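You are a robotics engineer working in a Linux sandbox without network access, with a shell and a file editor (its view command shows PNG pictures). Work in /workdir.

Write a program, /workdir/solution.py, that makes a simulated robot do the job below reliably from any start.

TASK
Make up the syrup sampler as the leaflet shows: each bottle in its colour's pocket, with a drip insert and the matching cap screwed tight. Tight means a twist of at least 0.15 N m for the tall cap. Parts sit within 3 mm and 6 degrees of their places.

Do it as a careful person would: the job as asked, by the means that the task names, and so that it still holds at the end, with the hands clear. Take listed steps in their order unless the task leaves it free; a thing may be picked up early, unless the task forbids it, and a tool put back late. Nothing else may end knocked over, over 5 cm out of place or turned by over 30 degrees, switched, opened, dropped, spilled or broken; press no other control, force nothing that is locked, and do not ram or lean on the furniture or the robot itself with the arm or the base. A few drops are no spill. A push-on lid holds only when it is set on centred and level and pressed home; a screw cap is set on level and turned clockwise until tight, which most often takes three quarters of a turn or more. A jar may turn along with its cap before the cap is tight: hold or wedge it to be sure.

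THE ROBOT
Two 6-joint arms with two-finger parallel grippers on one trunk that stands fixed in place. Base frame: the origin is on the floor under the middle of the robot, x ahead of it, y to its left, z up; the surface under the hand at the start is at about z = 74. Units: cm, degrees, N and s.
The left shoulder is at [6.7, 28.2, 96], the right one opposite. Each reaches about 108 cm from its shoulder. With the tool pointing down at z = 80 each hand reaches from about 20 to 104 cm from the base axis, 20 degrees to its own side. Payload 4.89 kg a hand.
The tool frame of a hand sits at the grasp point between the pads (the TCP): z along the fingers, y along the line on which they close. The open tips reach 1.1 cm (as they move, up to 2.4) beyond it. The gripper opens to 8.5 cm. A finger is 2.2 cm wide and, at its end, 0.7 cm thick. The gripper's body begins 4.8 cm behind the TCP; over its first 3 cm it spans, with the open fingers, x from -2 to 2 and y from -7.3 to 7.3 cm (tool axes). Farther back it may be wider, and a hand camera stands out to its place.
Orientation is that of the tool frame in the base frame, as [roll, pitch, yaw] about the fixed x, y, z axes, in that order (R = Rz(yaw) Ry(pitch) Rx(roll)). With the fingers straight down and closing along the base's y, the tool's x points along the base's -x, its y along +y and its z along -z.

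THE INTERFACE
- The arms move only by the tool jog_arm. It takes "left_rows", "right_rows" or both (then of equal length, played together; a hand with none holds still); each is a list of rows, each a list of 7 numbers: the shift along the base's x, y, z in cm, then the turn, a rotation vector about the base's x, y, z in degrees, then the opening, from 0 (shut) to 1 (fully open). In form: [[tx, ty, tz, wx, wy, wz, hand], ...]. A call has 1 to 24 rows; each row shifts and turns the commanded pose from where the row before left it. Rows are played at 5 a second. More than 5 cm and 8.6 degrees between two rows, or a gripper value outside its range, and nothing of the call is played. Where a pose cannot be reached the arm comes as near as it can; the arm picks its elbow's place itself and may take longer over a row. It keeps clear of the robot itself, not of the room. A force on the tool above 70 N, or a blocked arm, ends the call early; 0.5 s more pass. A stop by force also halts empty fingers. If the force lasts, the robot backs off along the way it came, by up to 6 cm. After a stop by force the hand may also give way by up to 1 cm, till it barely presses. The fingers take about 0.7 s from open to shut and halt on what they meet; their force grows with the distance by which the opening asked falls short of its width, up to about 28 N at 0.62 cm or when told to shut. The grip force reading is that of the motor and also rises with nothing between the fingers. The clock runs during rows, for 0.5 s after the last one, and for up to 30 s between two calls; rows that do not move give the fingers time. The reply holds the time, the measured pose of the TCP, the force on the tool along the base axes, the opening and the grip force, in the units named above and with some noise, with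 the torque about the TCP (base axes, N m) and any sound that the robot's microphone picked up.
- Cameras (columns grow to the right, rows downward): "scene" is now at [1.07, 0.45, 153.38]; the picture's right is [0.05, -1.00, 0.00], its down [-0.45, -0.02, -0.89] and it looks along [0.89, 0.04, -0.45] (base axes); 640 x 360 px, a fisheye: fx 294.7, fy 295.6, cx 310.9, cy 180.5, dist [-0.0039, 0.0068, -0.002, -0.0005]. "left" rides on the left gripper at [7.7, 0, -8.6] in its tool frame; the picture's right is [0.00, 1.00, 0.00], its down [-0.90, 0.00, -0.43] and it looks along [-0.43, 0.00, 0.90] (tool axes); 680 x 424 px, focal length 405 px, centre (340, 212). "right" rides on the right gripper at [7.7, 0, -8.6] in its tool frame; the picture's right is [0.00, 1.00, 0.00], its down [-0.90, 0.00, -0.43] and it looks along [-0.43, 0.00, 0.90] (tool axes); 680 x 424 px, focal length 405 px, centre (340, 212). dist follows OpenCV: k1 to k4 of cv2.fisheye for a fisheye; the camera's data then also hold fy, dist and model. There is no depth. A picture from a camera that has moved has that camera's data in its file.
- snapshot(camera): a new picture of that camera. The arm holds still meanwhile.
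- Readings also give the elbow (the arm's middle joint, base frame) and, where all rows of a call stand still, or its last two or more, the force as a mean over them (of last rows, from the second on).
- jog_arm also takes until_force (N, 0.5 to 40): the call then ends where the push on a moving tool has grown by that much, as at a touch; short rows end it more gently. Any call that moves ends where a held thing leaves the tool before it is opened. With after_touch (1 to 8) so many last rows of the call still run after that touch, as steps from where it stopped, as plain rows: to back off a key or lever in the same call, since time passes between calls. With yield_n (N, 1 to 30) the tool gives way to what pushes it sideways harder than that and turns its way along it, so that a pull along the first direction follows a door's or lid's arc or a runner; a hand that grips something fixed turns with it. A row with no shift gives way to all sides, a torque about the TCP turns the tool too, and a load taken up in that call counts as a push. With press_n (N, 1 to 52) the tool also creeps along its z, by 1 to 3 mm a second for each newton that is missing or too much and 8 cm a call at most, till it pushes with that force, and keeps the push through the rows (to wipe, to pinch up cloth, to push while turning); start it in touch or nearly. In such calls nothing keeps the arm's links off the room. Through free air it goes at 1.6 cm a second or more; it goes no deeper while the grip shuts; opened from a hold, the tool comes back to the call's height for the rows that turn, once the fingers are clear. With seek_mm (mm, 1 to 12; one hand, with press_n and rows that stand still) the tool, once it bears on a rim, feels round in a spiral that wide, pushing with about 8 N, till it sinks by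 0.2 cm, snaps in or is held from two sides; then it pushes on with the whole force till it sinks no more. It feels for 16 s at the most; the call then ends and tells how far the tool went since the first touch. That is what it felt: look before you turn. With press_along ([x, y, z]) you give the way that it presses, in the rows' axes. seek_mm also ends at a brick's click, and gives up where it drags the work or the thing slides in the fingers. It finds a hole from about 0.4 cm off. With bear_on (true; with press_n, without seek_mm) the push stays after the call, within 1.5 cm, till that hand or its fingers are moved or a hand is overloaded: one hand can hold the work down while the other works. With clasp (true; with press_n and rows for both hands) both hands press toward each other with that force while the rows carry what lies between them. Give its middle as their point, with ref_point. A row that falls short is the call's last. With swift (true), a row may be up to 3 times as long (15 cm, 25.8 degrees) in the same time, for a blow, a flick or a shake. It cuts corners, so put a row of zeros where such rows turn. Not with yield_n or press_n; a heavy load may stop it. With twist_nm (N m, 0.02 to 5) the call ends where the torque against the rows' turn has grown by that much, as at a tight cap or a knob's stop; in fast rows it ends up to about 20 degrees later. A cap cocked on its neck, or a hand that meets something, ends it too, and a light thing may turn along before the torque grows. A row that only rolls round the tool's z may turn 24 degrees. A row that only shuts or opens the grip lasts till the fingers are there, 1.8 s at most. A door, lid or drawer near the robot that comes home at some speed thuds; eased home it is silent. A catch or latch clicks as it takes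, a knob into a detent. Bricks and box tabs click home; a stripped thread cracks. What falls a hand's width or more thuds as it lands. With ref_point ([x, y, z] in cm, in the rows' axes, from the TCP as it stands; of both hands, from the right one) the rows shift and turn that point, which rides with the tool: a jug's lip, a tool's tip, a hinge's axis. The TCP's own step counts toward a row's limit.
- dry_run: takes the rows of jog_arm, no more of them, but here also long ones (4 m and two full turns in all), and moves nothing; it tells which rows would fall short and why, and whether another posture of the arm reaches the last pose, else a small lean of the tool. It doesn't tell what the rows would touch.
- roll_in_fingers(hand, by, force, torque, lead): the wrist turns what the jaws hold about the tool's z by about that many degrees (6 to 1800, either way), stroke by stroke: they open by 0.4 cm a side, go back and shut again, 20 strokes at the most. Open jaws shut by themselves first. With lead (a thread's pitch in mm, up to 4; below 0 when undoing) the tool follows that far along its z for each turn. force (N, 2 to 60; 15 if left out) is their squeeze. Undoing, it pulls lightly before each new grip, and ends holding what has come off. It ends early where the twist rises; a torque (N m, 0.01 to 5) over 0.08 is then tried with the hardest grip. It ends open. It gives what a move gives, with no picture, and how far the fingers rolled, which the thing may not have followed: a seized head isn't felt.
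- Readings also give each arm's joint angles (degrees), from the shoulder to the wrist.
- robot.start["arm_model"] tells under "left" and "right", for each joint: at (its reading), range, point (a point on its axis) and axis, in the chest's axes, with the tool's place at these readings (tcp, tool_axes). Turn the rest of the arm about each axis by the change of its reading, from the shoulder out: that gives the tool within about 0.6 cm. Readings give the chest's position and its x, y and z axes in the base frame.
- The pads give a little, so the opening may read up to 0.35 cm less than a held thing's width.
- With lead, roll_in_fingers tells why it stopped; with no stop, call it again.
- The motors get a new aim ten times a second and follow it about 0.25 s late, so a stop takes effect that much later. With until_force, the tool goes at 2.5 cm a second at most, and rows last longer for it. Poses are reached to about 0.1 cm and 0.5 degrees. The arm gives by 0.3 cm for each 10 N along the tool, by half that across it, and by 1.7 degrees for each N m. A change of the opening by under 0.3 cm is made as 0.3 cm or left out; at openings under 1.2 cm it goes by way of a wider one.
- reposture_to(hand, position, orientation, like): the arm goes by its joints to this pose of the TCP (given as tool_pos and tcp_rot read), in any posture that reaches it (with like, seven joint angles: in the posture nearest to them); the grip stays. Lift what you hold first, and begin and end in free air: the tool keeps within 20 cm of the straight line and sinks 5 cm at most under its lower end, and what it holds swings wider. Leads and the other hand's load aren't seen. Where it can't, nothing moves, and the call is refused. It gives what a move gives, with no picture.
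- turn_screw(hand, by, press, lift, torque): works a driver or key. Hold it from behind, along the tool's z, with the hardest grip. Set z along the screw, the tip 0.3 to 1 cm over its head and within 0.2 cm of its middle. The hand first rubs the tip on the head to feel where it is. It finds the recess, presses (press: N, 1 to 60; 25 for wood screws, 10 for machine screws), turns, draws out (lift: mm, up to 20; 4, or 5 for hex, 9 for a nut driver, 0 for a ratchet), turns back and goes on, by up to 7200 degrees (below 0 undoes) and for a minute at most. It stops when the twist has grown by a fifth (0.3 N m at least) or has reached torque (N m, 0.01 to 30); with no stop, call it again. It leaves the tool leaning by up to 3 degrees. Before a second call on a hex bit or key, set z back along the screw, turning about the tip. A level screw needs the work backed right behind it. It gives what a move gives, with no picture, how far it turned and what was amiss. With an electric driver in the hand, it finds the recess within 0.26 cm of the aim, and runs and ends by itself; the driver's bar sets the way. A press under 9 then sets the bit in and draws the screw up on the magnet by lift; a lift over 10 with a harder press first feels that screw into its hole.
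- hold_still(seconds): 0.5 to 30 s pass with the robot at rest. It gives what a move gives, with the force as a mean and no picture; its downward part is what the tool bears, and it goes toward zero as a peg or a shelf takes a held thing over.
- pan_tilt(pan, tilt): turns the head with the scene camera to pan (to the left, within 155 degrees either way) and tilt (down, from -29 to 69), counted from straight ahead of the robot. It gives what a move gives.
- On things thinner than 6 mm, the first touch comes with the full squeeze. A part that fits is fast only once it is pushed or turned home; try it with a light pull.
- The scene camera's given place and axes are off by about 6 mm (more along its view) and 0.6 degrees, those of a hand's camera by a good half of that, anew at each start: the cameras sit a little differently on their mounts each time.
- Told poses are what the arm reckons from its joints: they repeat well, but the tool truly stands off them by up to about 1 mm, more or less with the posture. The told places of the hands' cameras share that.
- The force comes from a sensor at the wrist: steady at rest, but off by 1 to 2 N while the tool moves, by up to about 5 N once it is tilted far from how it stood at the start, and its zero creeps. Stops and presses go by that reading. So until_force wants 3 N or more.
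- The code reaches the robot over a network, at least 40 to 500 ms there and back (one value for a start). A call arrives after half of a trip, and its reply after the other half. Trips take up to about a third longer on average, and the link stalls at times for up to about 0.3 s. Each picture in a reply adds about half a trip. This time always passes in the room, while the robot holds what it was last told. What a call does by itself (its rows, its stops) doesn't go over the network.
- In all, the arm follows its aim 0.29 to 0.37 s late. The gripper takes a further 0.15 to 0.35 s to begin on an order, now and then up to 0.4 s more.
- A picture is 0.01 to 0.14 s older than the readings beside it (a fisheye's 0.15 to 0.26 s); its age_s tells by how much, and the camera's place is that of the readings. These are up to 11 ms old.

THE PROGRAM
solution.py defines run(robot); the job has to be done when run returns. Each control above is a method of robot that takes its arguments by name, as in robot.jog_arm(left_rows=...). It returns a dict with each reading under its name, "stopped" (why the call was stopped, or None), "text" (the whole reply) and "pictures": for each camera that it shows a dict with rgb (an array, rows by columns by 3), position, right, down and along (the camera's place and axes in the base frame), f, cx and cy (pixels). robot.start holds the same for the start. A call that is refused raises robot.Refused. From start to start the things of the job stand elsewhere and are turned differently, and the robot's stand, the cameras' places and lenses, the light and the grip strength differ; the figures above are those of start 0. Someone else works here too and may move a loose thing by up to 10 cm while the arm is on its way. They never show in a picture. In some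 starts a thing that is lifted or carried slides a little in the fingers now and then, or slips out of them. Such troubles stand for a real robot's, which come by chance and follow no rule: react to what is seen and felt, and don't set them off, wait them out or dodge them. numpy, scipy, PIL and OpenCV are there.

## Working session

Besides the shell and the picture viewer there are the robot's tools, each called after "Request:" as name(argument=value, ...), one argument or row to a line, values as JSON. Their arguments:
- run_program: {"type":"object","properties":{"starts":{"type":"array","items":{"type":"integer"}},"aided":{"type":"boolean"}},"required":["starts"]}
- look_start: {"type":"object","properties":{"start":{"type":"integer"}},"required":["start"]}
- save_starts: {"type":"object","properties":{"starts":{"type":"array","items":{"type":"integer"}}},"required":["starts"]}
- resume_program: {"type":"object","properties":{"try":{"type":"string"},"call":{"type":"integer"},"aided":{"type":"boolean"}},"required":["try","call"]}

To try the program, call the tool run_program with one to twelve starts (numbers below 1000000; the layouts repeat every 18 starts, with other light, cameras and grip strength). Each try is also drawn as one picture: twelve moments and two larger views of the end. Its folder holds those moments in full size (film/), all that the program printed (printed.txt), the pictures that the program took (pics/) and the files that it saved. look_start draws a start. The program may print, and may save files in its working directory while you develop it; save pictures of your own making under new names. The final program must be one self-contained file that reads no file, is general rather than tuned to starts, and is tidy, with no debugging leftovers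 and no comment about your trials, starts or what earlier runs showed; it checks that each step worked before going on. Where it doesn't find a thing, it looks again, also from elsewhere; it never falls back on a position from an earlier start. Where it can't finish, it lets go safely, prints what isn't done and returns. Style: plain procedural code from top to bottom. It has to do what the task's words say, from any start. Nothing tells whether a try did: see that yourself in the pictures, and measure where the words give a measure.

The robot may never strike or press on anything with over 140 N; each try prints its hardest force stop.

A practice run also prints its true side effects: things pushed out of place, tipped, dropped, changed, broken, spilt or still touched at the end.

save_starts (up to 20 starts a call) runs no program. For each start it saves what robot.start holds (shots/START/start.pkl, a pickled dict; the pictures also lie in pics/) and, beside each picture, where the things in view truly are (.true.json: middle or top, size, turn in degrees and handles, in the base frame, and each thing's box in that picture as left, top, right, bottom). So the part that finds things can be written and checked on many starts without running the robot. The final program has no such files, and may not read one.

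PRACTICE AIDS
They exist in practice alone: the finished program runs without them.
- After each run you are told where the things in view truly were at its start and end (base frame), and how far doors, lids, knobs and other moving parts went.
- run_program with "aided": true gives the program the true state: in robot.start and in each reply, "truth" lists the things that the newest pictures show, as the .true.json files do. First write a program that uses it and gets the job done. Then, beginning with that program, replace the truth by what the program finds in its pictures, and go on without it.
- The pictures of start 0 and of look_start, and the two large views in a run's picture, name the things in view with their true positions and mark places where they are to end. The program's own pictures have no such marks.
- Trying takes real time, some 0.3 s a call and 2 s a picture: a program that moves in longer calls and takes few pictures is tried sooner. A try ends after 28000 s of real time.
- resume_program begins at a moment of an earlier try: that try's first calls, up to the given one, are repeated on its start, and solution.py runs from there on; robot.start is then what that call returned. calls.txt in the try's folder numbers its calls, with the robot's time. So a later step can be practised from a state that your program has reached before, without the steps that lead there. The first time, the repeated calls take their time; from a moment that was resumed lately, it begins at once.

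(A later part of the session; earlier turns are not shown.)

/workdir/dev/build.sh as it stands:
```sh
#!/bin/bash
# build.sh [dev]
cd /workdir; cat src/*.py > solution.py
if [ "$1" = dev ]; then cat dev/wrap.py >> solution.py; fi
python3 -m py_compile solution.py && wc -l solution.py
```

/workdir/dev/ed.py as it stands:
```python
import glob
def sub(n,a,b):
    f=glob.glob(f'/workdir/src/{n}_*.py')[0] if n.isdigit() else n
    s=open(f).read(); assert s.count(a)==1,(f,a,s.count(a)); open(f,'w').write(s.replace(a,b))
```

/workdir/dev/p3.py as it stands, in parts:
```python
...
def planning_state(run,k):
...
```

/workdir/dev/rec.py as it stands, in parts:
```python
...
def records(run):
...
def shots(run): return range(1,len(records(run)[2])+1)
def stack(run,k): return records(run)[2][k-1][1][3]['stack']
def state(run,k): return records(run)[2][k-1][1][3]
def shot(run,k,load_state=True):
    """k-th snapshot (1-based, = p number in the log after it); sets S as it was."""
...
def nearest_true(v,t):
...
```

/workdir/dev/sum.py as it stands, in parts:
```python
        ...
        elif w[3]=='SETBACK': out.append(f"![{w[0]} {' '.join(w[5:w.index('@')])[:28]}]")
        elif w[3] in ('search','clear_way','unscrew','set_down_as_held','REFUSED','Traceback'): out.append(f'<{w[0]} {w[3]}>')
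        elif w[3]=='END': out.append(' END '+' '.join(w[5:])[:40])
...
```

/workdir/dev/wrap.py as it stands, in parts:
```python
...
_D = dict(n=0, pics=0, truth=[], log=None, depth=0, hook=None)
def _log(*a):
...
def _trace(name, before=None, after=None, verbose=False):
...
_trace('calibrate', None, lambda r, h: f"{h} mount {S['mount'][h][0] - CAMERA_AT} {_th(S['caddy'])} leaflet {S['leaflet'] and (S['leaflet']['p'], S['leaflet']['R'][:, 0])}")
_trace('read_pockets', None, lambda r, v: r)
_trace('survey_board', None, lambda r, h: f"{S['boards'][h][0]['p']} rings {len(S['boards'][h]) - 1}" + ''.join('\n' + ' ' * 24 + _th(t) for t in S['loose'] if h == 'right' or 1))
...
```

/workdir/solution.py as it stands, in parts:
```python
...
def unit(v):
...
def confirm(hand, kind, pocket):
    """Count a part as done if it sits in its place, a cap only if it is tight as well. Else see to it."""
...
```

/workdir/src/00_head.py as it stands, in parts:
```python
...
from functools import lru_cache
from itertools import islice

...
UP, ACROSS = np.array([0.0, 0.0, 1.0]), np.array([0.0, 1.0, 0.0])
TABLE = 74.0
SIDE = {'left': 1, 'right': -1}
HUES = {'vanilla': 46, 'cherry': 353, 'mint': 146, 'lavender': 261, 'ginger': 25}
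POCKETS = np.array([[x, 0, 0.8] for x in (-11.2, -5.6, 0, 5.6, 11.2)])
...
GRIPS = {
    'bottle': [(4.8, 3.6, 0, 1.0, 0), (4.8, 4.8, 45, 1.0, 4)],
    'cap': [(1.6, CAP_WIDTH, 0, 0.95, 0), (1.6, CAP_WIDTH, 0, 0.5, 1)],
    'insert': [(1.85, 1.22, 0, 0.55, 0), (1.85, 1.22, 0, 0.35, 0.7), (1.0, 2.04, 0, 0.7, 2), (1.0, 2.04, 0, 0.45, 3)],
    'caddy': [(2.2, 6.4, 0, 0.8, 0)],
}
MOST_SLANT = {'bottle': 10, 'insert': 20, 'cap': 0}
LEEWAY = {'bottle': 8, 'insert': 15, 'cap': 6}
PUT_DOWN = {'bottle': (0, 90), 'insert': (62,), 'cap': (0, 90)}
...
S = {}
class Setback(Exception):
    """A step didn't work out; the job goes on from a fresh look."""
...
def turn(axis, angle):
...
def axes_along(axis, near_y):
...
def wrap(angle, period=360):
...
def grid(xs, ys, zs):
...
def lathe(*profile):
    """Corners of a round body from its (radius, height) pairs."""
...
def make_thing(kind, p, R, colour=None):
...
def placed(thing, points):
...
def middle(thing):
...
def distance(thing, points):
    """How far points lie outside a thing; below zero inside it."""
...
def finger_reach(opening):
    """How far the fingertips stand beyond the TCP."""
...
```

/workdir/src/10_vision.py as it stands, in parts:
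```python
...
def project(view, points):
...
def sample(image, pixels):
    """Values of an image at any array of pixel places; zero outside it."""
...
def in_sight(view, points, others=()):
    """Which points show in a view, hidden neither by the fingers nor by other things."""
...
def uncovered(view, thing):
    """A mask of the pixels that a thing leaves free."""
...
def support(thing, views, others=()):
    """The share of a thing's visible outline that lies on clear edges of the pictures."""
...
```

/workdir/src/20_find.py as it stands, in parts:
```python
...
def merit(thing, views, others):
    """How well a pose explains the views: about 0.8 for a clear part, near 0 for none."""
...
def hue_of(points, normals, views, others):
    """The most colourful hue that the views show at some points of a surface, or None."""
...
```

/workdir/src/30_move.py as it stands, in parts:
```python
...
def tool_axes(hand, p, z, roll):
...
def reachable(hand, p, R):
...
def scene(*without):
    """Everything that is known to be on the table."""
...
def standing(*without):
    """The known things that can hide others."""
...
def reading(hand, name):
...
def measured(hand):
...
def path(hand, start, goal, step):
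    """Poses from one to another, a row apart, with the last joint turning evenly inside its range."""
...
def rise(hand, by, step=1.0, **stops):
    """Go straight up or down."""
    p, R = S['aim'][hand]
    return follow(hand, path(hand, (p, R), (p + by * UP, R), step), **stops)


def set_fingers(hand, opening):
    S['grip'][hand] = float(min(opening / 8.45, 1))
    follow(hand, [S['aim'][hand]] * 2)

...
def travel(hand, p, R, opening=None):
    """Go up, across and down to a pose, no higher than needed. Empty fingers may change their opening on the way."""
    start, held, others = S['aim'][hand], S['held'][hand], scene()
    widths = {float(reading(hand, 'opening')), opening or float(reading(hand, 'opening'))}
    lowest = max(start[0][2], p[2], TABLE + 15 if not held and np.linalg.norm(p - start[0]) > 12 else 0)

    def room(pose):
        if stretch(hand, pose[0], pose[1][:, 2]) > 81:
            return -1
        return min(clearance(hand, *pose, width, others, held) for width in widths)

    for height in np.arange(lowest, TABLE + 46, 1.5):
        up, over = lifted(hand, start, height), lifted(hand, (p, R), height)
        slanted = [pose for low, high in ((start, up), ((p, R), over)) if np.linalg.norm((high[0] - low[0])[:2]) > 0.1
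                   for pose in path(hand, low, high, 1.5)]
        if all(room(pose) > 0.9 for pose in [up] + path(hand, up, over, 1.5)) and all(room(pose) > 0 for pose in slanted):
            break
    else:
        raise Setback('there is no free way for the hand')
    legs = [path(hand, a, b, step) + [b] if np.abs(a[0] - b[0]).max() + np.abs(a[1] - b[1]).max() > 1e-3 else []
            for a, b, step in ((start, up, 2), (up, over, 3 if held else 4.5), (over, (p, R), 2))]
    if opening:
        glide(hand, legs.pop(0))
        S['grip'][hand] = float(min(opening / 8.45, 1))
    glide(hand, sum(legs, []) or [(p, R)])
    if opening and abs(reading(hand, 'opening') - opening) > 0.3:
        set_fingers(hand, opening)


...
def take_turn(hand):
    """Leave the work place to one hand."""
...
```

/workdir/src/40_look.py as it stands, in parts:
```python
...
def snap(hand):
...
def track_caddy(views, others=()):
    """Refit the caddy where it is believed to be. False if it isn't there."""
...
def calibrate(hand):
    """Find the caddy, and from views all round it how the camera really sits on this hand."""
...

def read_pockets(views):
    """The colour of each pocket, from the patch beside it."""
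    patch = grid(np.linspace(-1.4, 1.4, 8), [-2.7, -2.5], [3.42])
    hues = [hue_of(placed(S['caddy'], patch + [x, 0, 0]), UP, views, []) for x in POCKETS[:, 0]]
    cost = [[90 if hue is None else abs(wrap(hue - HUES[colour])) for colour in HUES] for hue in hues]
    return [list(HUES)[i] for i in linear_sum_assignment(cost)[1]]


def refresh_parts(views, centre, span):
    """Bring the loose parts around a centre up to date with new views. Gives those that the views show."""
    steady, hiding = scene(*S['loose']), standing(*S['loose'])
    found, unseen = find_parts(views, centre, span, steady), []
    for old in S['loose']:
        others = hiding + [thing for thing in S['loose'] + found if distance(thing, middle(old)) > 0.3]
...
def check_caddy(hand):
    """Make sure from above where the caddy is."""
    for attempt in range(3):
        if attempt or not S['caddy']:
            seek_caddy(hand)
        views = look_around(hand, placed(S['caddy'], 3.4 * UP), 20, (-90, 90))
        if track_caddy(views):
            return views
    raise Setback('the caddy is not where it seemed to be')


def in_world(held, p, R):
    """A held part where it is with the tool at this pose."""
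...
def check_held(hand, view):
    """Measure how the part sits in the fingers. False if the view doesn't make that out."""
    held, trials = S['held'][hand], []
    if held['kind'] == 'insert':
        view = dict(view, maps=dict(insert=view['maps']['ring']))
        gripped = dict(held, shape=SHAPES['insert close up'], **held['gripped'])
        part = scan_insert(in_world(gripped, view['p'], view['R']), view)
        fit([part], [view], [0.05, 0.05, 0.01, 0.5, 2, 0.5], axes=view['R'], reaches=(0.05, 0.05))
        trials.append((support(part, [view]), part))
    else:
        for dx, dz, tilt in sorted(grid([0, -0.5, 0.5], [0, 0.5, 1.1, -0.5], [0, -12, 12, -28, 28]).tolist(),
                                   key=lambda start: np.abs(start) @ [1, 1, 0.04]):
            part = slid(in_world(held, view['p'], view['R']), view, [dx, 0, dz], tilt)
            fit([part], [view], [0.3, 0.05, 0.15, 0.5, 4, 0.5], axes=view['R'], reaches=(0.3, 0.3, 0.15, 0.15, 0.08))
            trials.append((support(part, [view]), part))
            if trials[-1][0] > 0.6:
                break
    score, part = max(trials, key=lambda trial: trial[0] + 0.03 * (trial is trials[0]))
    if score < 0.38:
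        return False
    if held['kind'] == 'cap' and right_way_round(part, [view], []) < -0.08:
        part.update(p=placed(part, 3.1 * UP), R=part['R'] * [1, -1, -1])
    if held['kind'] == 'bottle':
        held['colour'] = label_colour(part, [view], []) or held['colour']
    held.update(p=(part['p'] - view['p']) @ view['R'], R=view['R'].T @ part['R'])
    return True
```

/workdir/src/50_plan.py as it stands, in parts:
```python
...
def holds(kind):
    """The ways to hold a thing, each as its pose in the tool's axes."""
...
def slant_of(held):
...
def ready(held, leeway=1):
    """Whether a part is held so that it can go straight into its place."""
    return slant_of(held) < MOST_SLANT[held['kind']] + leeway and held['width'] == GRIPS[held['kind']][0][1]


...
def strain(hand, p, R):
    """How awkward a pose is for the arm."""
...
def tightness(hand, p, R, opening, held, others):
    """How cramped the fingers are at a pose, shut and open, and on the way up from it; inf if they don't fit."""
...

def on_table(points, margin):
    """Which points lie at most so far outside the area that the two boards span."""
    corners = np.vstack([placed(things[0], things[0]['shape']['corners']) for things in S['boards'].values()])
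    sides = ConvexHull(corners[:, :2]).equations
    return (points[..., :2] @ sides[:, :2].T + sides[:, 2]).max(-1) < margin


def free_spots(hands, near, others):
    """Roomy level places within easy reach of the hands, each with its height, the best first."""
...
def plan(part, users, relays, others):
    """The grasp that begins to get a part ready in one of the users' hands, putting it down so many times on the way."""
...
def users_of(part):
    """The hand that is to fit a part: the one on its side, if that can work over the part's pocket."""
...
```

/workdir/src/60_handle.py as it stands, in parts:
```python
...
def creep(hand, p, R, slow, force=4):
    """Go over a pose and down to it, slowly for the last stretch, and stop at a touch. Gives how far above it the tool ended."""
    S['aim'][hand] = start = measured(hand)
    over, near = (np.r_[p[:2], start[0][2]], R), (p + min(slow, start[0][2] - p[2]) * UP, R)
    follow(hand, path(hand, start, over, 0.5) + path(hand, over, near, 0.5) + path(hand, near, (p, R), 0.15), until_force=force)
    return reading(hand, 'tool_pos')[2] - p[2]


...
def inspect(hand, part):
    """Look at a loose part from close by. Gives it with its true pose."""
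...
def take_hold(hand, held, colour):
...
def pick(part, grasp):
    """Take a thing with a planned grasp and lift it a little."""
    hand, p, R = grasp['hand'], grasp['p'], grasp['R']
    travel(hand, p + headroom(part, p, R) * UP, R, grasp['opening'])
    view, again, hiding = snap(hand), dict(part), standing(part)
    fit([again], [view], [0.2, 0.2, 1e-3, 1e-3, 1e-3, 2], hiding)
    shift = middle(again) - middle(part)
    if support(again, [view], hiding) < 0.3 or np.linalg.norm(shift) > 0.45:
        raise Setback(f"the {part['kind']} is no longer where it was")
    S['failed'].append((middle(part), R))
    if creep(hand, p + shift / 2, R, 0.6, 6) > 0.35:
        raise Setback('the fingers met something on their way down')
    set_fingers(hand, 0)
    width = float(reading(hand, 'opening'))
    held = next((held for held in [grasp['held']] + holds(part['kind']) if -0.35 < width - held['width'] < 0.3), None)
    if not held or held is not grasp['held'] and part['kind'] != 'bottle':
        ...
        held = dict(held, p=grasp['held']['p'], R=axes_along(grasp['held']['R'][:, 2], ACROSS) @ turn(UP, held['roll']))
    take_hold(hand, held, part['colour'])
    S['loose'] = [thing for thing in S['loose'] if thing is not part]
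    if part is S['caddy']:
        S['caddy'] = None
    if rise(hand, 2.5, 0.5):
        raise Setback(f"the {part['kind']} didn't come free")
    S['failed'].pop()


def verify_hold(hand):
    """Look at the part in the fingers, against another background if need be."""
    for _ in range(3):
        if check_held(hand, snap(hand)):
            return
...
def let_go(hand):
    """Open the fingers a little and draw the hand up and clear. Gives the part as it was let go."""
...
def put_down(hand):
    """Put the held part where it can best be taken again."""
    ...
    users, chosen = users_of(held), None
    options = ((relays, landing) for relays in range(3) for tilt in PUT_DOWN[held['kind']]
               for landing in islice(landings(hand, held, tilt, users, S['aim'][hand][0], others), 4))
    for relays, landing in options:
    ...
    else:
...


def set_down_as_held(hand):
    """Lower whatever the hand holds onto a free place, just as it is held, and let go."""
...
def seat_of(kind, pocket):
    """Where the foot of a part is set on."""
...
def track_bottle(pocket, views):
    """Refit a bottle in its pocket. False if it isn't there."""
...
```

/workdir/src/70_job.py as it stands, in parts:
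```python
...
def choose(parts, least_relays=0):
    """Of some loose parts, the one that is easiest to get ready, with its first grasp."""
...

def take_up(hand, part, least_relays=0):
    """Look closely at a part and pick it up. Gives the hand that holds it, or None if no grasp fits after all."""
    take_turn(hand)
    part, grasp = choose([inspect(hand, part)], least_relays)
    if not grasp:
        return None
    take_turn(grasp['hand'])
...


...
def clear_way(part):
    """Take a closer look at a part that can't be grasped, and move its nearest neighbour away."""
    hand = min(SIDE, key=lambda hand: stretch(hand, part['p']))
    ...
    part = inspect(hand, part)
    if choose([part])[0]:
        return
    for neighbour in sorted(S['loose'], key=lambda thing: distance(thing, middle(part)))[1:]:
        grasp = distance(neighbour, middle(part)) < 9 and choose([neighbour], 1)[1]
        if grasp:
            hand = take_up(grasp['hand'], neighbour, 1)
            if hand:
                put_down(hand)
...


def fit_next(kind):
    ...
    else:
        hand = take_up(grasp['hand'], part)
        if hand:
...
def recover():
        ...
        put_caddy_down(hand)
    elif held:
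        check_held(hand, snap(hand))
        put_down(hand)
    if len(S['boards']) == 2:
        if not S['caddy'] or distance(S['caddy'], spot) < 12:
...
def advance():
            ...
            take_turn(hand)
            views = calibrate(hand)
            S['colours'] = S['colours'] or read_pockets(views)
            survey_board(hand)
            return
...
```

```bash
cd /workdir; cat > /tmp/e2.py <<'EOF'
import sys; sys.path.insert(0,'dev')
from ed import sub
# --- caddy orientation
sub('40','''def read_pockets(views):
    """The colour of each pocket, from the patch beside it."""
    patch = grid(np.linspace(-1.4, 1.4, 8), [-2.7, -2.5], [3.42])
    hues = [hue_of(placed(S['caddy'], patch + [x, 0, 0]), UP, views, []) for x in POCKETS[:, 0]]
    cost = [[90 if hue is None else abs(wrap(hue - HUES[colour])) for colour in HUES] for hue in hues]
    return [list(HUES)[i] for i in linear_sum_assignment(cost)[1]]
''','''def read_pockets(views):
    """Tell from the patches beside the pockets which way round the empty caddy stands, and each pocket's colour."""
    patch, trials = grid(np.linspace(-1.4, 1.4, 8), [-2.7, -2.5], [3.42]), []
    for caddy in (S['caddy'], dict(S['caddy'], R=S['caddy']['R'] * [-1, -1, 1])):
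        hues = [hue_of(placed(caddy, patch + [x, 0, 0]), UP, views, []) for x in POCKETS[:, 0]]
        misses = np.array([[45 if hue is None else abs(wrap(hue - HUES[colour])) for colour in HUES] for hue in hues])
        pockets, colours = linear_sum_assignment(misses)
        trials.append((misses[pockets, colours].sum(), caddy, [list(HUES)[i] for i in colours]))
    miss, caddy, colours = min(trials, key=lambda trial: trial[0])
    if miss > 80:
        raise Setback('the colours of the pockets are not to be made out')
    S.update(caddy=caddy, colours=colours)
''')
sub('40','''        if track_caddy(views):
            return views
''','''        if track_caddy(views):
            if not S['seated']:
                read_pockets(views)
            return views
''')
sub('70','''            views = calibrate(hand)
            S['colours'] = S['colours'] or read_pockets(views)
''','''            read_pockets(calibrate(hand))
''')
sub('60','''    take_hold(hand, held, part['colour'])
    S['loose'] = [thing for thing in S['loose'] if thing is not part]
    if part is S['caddy']:
        S['caddy'] = None
    if rise(hand, 2.5, 0.5):
        raise Setback(f"the {part['kind']} didn't come free")
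''','''    if part is S['caddy']:
        held, S['caddy'] = dict(held, R=R.T @ part['R']), None
    take_hold(hand, held, part['colour'])
    S['loose'] = [thing for thing in S['loose'] if thing is not part]
    if rise(hand, 2.5, 0.5):
        raise Setback(f"the {part['kind']} didn't come free")
    if abs(reading(hand, 'opening') - width) > 0.15:
        creep(hand, p, R, 2.5, 3)
        let_go(hand)
        raise Setback(f"the {part['kind']} slides in the fingers")
''')
# --- drift
sub('30','''    start, held, others = S['aim'][hand], S['held'][hand], scene()
''','''    S['aim'][hand] = start = measured(hand)
    held, others = S['held'][hand], scene()
''')
# --- wider in-hand search
sub('40','''        for dx, dz, tilt in sorted(grid([0, -0.5, 0.5], [0, 0.5, 1.1, -0.5], [0, -12, 12, -28, 28]).tolist(),
                                   key=lambda start: np.abs(start) @ [1, 1, 0.04]):
''','''        starts = grid([0, -0.5, 0.5], 0.55 * np.arange(-5, 7), [0, -12, 12, -28, 28])
        for dx, dz, tilt in starts[np.argsort(np.abs(starts) @ [1, 0.4, 0.04])]:
''')
sub('40',"if trials[-1][0] > 0.6:","if trials[-1][0] > (0.6 if len(trials) == 1 else 0.75):")
sub('00','''LEEWAY = {''','''TIP_HEIGHTS = {'bottle': (2.9, 5.4), 'insert': (0.9, 2.4), 'cap': (-0.2, 1.9)}
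LEEWAY = {''')
sub('50','''    return slant_of(held) < MOST_SLANT[held['kind']] + leeway and held['width'] == GRIPS[held['kind']][0][1]
''','''    kind, tips = held['kind'], (finger_reach(held['width']) * UP - held['p']) @ held['R'][:, 2]
    low, high = TIP_HEIGHTS[kind]
    return slant_of(held) < MOST_SLANT[kind] + leeway and held['width'] == GRIPS[kind][0][1] and low < tips < high
''')
# --- grasp by the ends
sub('50','''def on_table(points, margin):''','''def end_grasp(part, others):
    """A grasp of a lying cap or insert by its two ends, if one fits."""
    options, axis = [], part['R'][:, 2]
    if part['kind'] == 'bottle' or abs(axis[2]) > 0.6:
        return None
    for hand, sign, bite in product(SIDE, (1, -1), (0.9, 0.6, 0.35)):
        R = axes_along(-UP, sign * axis)
        width = np.ptp(placed(part, part['shape']['corners']) @ R[:, 1])
        p = middle(part) + (finger_reach(width) - bite) * UP
        held = dict(make_thing(part['kind'], (part['p'] - p) @ R, R.T @ part['R']), width=width)
        if reachable(hand, p, R) and reachable(hand, p + 4 * UP, R):
            cost = strain(hand, p, R) + tightness(hand, p, R, width + 0.8, held, others) - bite
            options.append(dict(hand=hand, held=held, p=p, R=R, cost=cost, opening=width + 0.8))
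    return min((grasp for grasp in options if grasp['cost'] < np.inf), key=lambda grasp: grasp['cost'], default=None)


def on_table(points, margin):''')
sub('00',"from itertools import islice","from itertools import islice, product")
sub('60','''    options = ((relays, landing) for relays in range(3) for tilt in PUT_DOWN[held['kind']]
''','''    tilts = PUT_DOWN[held['kind']] if abs(held['R'][1, 2]) < 0.5 else ()
    options = ((relays, landing) for relays in range(3) for tilt in tilts
''')
sub('60','''    p, R = S['aim'][hand]
    for spot in free_spots([hand], p, scene())[:1]:
        p = np.r_[spot[:2], TABLE + 11]
        R = tool_axes(hand, p, -UP, 0)
        travel(hand, p, R)
    creep(hand, np.r_[p[:2], TABLE + 2], R, 2)
''','''    (p, R), length = S['aim'][hand], S['held'][hand]['shape']['corners'][:, 2].max()
    for spot in free_spots([hand], p, scene())[:1]:
        p = np.r_[spot[:2], TABLE + 11 + length]
        R = tool_axes(hand, p, -UP, 0)
        travel(hand, p, R)
    creep(hand, np.r_[p[:2], TABLE + 2], R, length + 1, 3)
''')
sub('70','''def take_up(hand, part, least_relays=0):
    """Look closely at a part and pick it up. Gives the hand that holds it, or None if no grasp fits after all."""
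    take_turn(hand)
    part, grasp = choose([inspect(hand, part)], least_relays)
    if not grasp:
''','''def grasp_to_fit(part):
    return choose([part])[1]


def grasp_to_move(part):
    return choose([part], 1)[1] or end_grasp(part, scene(part))


def take_up(hand, part, find_grasp):
    """Look closely at a part and pick it up. Gives the hand that holds it, or None if no grasp fits after all."""
    take_turn(hand)
    part = inspect(hand, part)
    grasp = find_grasp(part)
    if not grasp:
''')
sub('70','''    """Take a closer look at a part that can't be grasped, and move its nearest neighbour away."""''',
'''    """Take a closer look at a part that can't be grasped, and move what hinders it, or else the part, to a free place."""''')
sub('70','''    if choose([part])[0]:
        return
    for neighbour in sorted(S['loose'], key=lambda thing: distance(thing, middle(part)))[1:]:
        grasp = distance(neighbour, middle(part)) < 9 and choose([neighbour], 1)[1]
        if grasp:
            hand = take_up(grasp['hand'], neighbour, 1)
''','''    if grasp_to_fit(part):
        return
    near = [thing for thing in S['loose'] if thing is not part and distance(thing, middle(part)) < 9]
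    near.sort(key=lambda thing: distance(thing, middle(part)))
    hindering = [thing for thing in near if any(plan(part, users_of(part), relays, scene(part, thing)) for relays in range(3))]
    for thing in hindering + [part] + near:
        grasp = grasp_to_move(thing)
        if grasp:
            hand = take_up(grasp['hand'], thing, grasp_to_move)
''')
sub('70',"hand = take_up(grasp['hand'], part)","hand = take_up(grasp['hand'], part, grasp_to_fit)")
sub('70','''    elif held:
        check_held(hand, snap(hand))
        put_down(hand)
''','''    elif held and check_held(hand, snap(hand)):
        put_down(hand)
    elif held:
        set_down_as_held(hand)
''')
sub('dev/wrap.py',"_trace('read_pockets', None, lambda r, v: r)","_trace('read_pockets', None, lambda r, v: (S['colours'], S['caddy']['R'][:, 0], [u['yaw'] for u in _D['truth'] if 'caddy' in u['name']]))")
EOF
python3 /tmp/e2.py; dev/build.sh dev; cat > /tmp/t3.py <<'EOF'
import sys; sys.argv=sys.argv[:1]
exec(open('/workdir/dev/p3.py').read())
planning_state('016_start129',209)
for t in S['loose'][:2]:
    g=end_grasp(t,scene(t)); print(t['kind'],g and (g['hand'],g['p'],g['cost'],g['opening'],g['R'][:,1]))
ins,cap=S['loose'][1],S['loose'][0]
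print([bool(plan(ins,users_of(ins),r,scene(ins,cap))) for r in range(3)])
print([(round(slant_of(h)),ready(h)) for k in ('bottle','cap','insert') for h in holds(k) if slant_of(h)<MOST_SLANT[k]+1 and h['width']==GRIPS[k][0][1] and not ready(h)])
for run,ks in (('016_start125',(47,48,49,50,132,133)),('016_start124',(39,40,41))):
  for k in ks:
    v=shot(run,k); h=v['hand']; t0=time.process_time(); ok=check_held(h,v); w=in_world(S['held'][h],v['p'],v['R']); u=nearest_true(v,w); print(k,ok,middle(w)-u['centre'],round(tl(w)),u['tilt'],round(support(w,[v]),2),ready(S['held'][h],8),round(time.process_time()-t0,1))
# pocket reading
for d in sorted(glob.glob('/workdir/runs/01[56]*')):
    run=d.split('/')[-1]; out=[]
    ks=[k for k in shots(run) if k<32 and 'check_caddy' in stack(run,k) and 'seek_caddy' not in stack(run,k)]
    for a in ks[::2]:
        V=[shot(run,a),shot(run,a+1)]; track_caddy(V)
        try: read_pockets(V); u=[u for u in V[0]['truth'] if 'caddy' in u['name']][0]; out.append((int(round(S['caddy']['R'][:,0]@turn(UP,u['yaw'])[:,0])),S['colours']==list(HUES)))
        except Setback as e: out.append(str(e))
    print(run,out); records.cache_clear()
EOF
python3 /tmp/t3.py
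```

```text
1913 solution.py
cap ('left', array([ 50.93, -22.83,  77.44]), 1.0648270058580027, 3.9233499470012303, array([1.  , 0.08, 0.  ]))
insert None
[False, True, True]
[]
47 True [-0.01  0.02 -0.32] 1 0 0.77 False 0.3
48 True [ 0.13 -0.1   0.08] 11 15 0.53 False 1.3
49 True [ 0.1  -0.11  0.12] 12 15 0.54 False 1.3
50 True [-0.02 -0.01 -0.03] 4 4 0.67 False 1.2
132 True [-0.21  0.06  0.18] 3 6 0.84 False 0.1
133 True [0.06 0.12 0.13] 1 11 0.82 False 0.1
39 True [-0.04  0.12 -0.47] 1 0 0.85 False 0.3
40 True [0.03 0.06 0.01] 27 26 0.91 False 0.7
41 True [-0.01  0.03 -0.02] 26 26 0.94 False 0.0
015_start108 [(1, True), (1, True)]
015_start109 [(1, True), (1, True)]
015_start110 [(1, True), (1, True)]
015_start111 [(1, True), 'the colours of the pockets are not to be made out', (1, True)]
015_start112 [(1, True), (1, True)]
015_start113 [(1, True), (1, True)]
015_start114 [(1, True), (1, True)]
015_start115 [(1, True), (1, True)]
015_start116 [(1, True), (1, True)]
015_start117 [(1, True), 'the colours of the pockets are not to be made out', (1, True)]
015_start118 [(1, True), (1, True)]
015_start119 [(1, True), (1, True)]
016_start120 [(1, True), (1, True)]
016_start121 [(1, True), (1, True)]
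016_start122 [(1, True), (1, True)]
016_start123 [(1, True), (1, True)]
016_start124 [(1, True), (1, True)]
016_start125 [(1, True), (1, True)]
016_start127 [(1, True), (1, True)]
016_start129 [(1, True), (1, True)]
016_start135 [(1, True), (1, True)]
```

```bash
cd /workdir; cat > /tmp/t3.py <<'EOF'
exec(open('/workdir/dev/rec.py').read())
P=[];N=[]
for d in sorted(glob.glob('/workdir/runs/01[56]*')):
    run=d.split('/')[-1]
    ks=[k for k in shots(run) if 'hover' in stack(run,k)]
    for k in ks:
        if k+1 not in ks: continue
        st=state(run,k); h=records(run)[2][k-1][1][1]['camera']; H=st['held'][h]
        if H['kind']=='bottle': continue
        V=[shot(run,k),shot(run,k+1)]
        if H['kind']=='cap': check_held(h,V[1])
        for view in V: view['free'] = view['free'] * uncovered(view, in_world(S['held'][h], view['p'], view['R']))
        i=min(range(5),key=lambda i:np.linalg.norm((seat_of('bottle',i)-in_world(S['held'][h],V[1]['p'],V[1]['R'])['p'])[:2]))
        if not track_caddy(V) or not track_bottle(i,V): print(run,k,'lost'); continue
        ins=S['seated'].get(('insert',i)) or make_thing('insert',seat_of('insert',i),np.eye(3))
        top=placed(ins,lathe((0.3,2.4),(0.85,1.1)))
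        w=[np.mean(sample(v['rgb'],project(v,top[in_sight(v,top)])).min(1))/np.median(v['rgb'][...,1]) for v in V if in_sight(v,top).any()]
        (P if H['kind']=='cap' else N).append((support(ins,V,standing(ins)),merit(ins,V,standing(ins)),np.mean(w)))
    records.cache_clear()
for A in (P,N): print(len(A)); print(np.percentile(A,[0,2,10,50,90,98,100],axis=0).T)
EOF
python3 /tmp/t3.py
```

```text
91
[[0.39 0.71 0.76 0.84 0.9  0.91 0.92]
 [0.19 0.81 0.84 0.88 0.91 0.92 0.92]
 [0.14 1.37 1.42 1.49 1.56 1.63 1.66]]
93
[[0.19 0.26 0.27 0.32 0.38 0.44 0.46]
 [0.03 0.09 0.11 0.14 0.23 0.3  0.33]
 [0.14 0.15 0.18 0.26 0.41 0.65 0.67]]
```

```bash
cd /workdir; cat > /tmp/e3.py <<'EOF'
import sys; sys.path.insert(0,'dev')
from ed import sub
sub('50','''    options, axis = [], part['R'][:, 2]
    if part['kind'] == 'bottle' or abs(axis[2]) > 0.6:
        return None
    for hand, sign, bite in product(SIDE, (1, -1), (0.9, 0.6, 0.35)):
        R = axes_along(-UP, sign * axis)
        width = np.ptp(placed(part, part['shape']['corners']) @ R[:, 1])
        p = middle(part) + (finger_reach(width) - bite) * UP
        held = dict(make_thing(part['kind'], (part['p'] - p) @ R, R.T @ part['R']), width=width)
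        if reachable(hand, p, R) and reachable(hand, p + 4 * UP, R):
            cost = strain(hand, p, R) + tightness(hand, p, R, width + 0.8, held, others) - bite
''','''    if part['kind'] == 'bottle' or abs(part['R'][2, 2]) > 0.6:
        return None
    options, along = [], unit(part['R'][:, 2] * [1, 1, 0])
    width = np.ptp(placed(part, part['shape']['corners']) @ along)
    for hand, sign, lean, bite, aside in product(SIDE, (1, -1), (0, -20, 20), (0.9, 0.6, 0.35), (0, -0.4, 0.4)):
        R = axes_along(turn(along, lean) @ -UP, sign * along)
        p = middle(part) - R @ [aside, 0, finger_reach(width) - bite]
        held = dict(make_thing(part['kind'], (part['p'] - p) @ R, R.T @ part['R']), width=width)
        if reachable(hand, p, R) and reachable(hand, p + 4 * UP, R):
            cost = strain(hand, p, R) + tightness(hand, p, R, width + 0.8, held, others) - bite + 2 * abs(aside)
''')
sub('60','''        raise Setback('the bottle is not to be seen in its pocket')
''','''        raise Setback('the bottle is not to be seen in its pocket')
    if kind == 'cap' and merit(S['seated']['insert', pocket], views, standing()) < 0.5:
        S['pending'] = 'insert', pocket
        del S['seated']['insert', pocket]
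        raise Setback('the insert is not to be seen in its bottle')
''')
sub('70','''    if pending and not held and not any(distance(part, seat_of(*pending) + UP) < 1 for part in S['loose']):
        confirm(hand, *pending)
''','''    may_sit = pending and not (held and held['kind'] == pending[0])
    if may_sit and not any(distance(part, seat_of(*pending) + UP) < 1 for part in S['loose']):
        confirm(hand, *pending)
''')
EOF
python3 /tmp/e3.py
cat > dev/stress.py <<'EOF'


# ================================================================ stress: drops, forced redo
_rng = np.random.default_rng()
_follow, _examine, _screw_on = follow, examine, screw_on
_D.update(drops=0, caps=0, screws=0)
_DROP = dict(bottle=0.10, insert=0.25, cap=0.25)


def follow(hand, poses, **stops):
    held = S['held'][hand]
    names = [f.name for f in _tb.extract_stack()]
    if held and 'hover' in names and 'travel' in names and len(poses) > 11 and _D['drops'] < 3 and _rng.random() < _DROP[held['kind']]:
        _D['drops'] += 1
        k = int(_rng.integers(1, len(poses) - 3))
        _follow(hand, poses[:k])
        S['held'][hand] = None
        S['grip'][hand] = (held['width'] + 0.8) / 8.45
        _follow(hand, poses[k:k + 2])
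        _log('DROP', held['kind'], measured(hand)[0], k, len(poses))
        S['grip'][hand] = 0.0
        _follow(hand, [S['aim'][hand]] * 2)
        raise Setback('the part was dropped')
    return _follow(hand, poses, **stops)


def examine(hand, kind, pocket):
    part, off = _examine(hand, kind, pocket)
    if kind == 'cap' and _REDO:
        _D['caps'] += 1
        if _D['caps'] == 1:
            _log('FORCE unscrew')
            off = off + [0.5, 0, 0]
        if _D['caps'] == 3:
            _log('FORCE retighten')
            S['twists'][pocket] = 0.1
    return part, off


_REDO = True
EOF
cat > dev/build.sh <<'EOF'
#!/bin/bash
# build.sh [dev|stress]
cd /workdir; cat src/*.py > solution.py
if [ -n "$1" ]; then cat dev/wrap.py >> solution.py; fi
if [ "$1" = stress ]; then cat dev/stress.py >> solution.py; fi
python3 -m py_compile solution.py && wc -l solution.py
EOF
sed -i "s/elif w\[3\] in ('search',/elif w[3] in ('DROP','FORCE','search',/" dev/sum.py
dev/build.sh stress; cat > /tmp/t3.py <<'EOF'
import sys; sys.argv=sys.argv[:1]
exec(open('/workdir/dev/p3.py').read())
planning_state('016_start129',209)
for t in S['loose'][:2]:
    t0=time.time(); g=end_grasp(t,scene(t)); print(t['kind'],g and (g['hand'],g['p'],g['cost'],g['opening'],g['R'][:,1],g['R'][:,2]),time.time()-t0)
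EOF
python3 /tmp/t3.py
```

```text
1958 solution.py
cap ('left', array([ 50.93, -22.83,  77.44]), 1.0648270058580027, 3.9233499470012303, array([1.  , 0.08, 0.  ]), array([ 0.,  0., -1.])) 0.4874398708343506
insert None 0.18549394607543945
```

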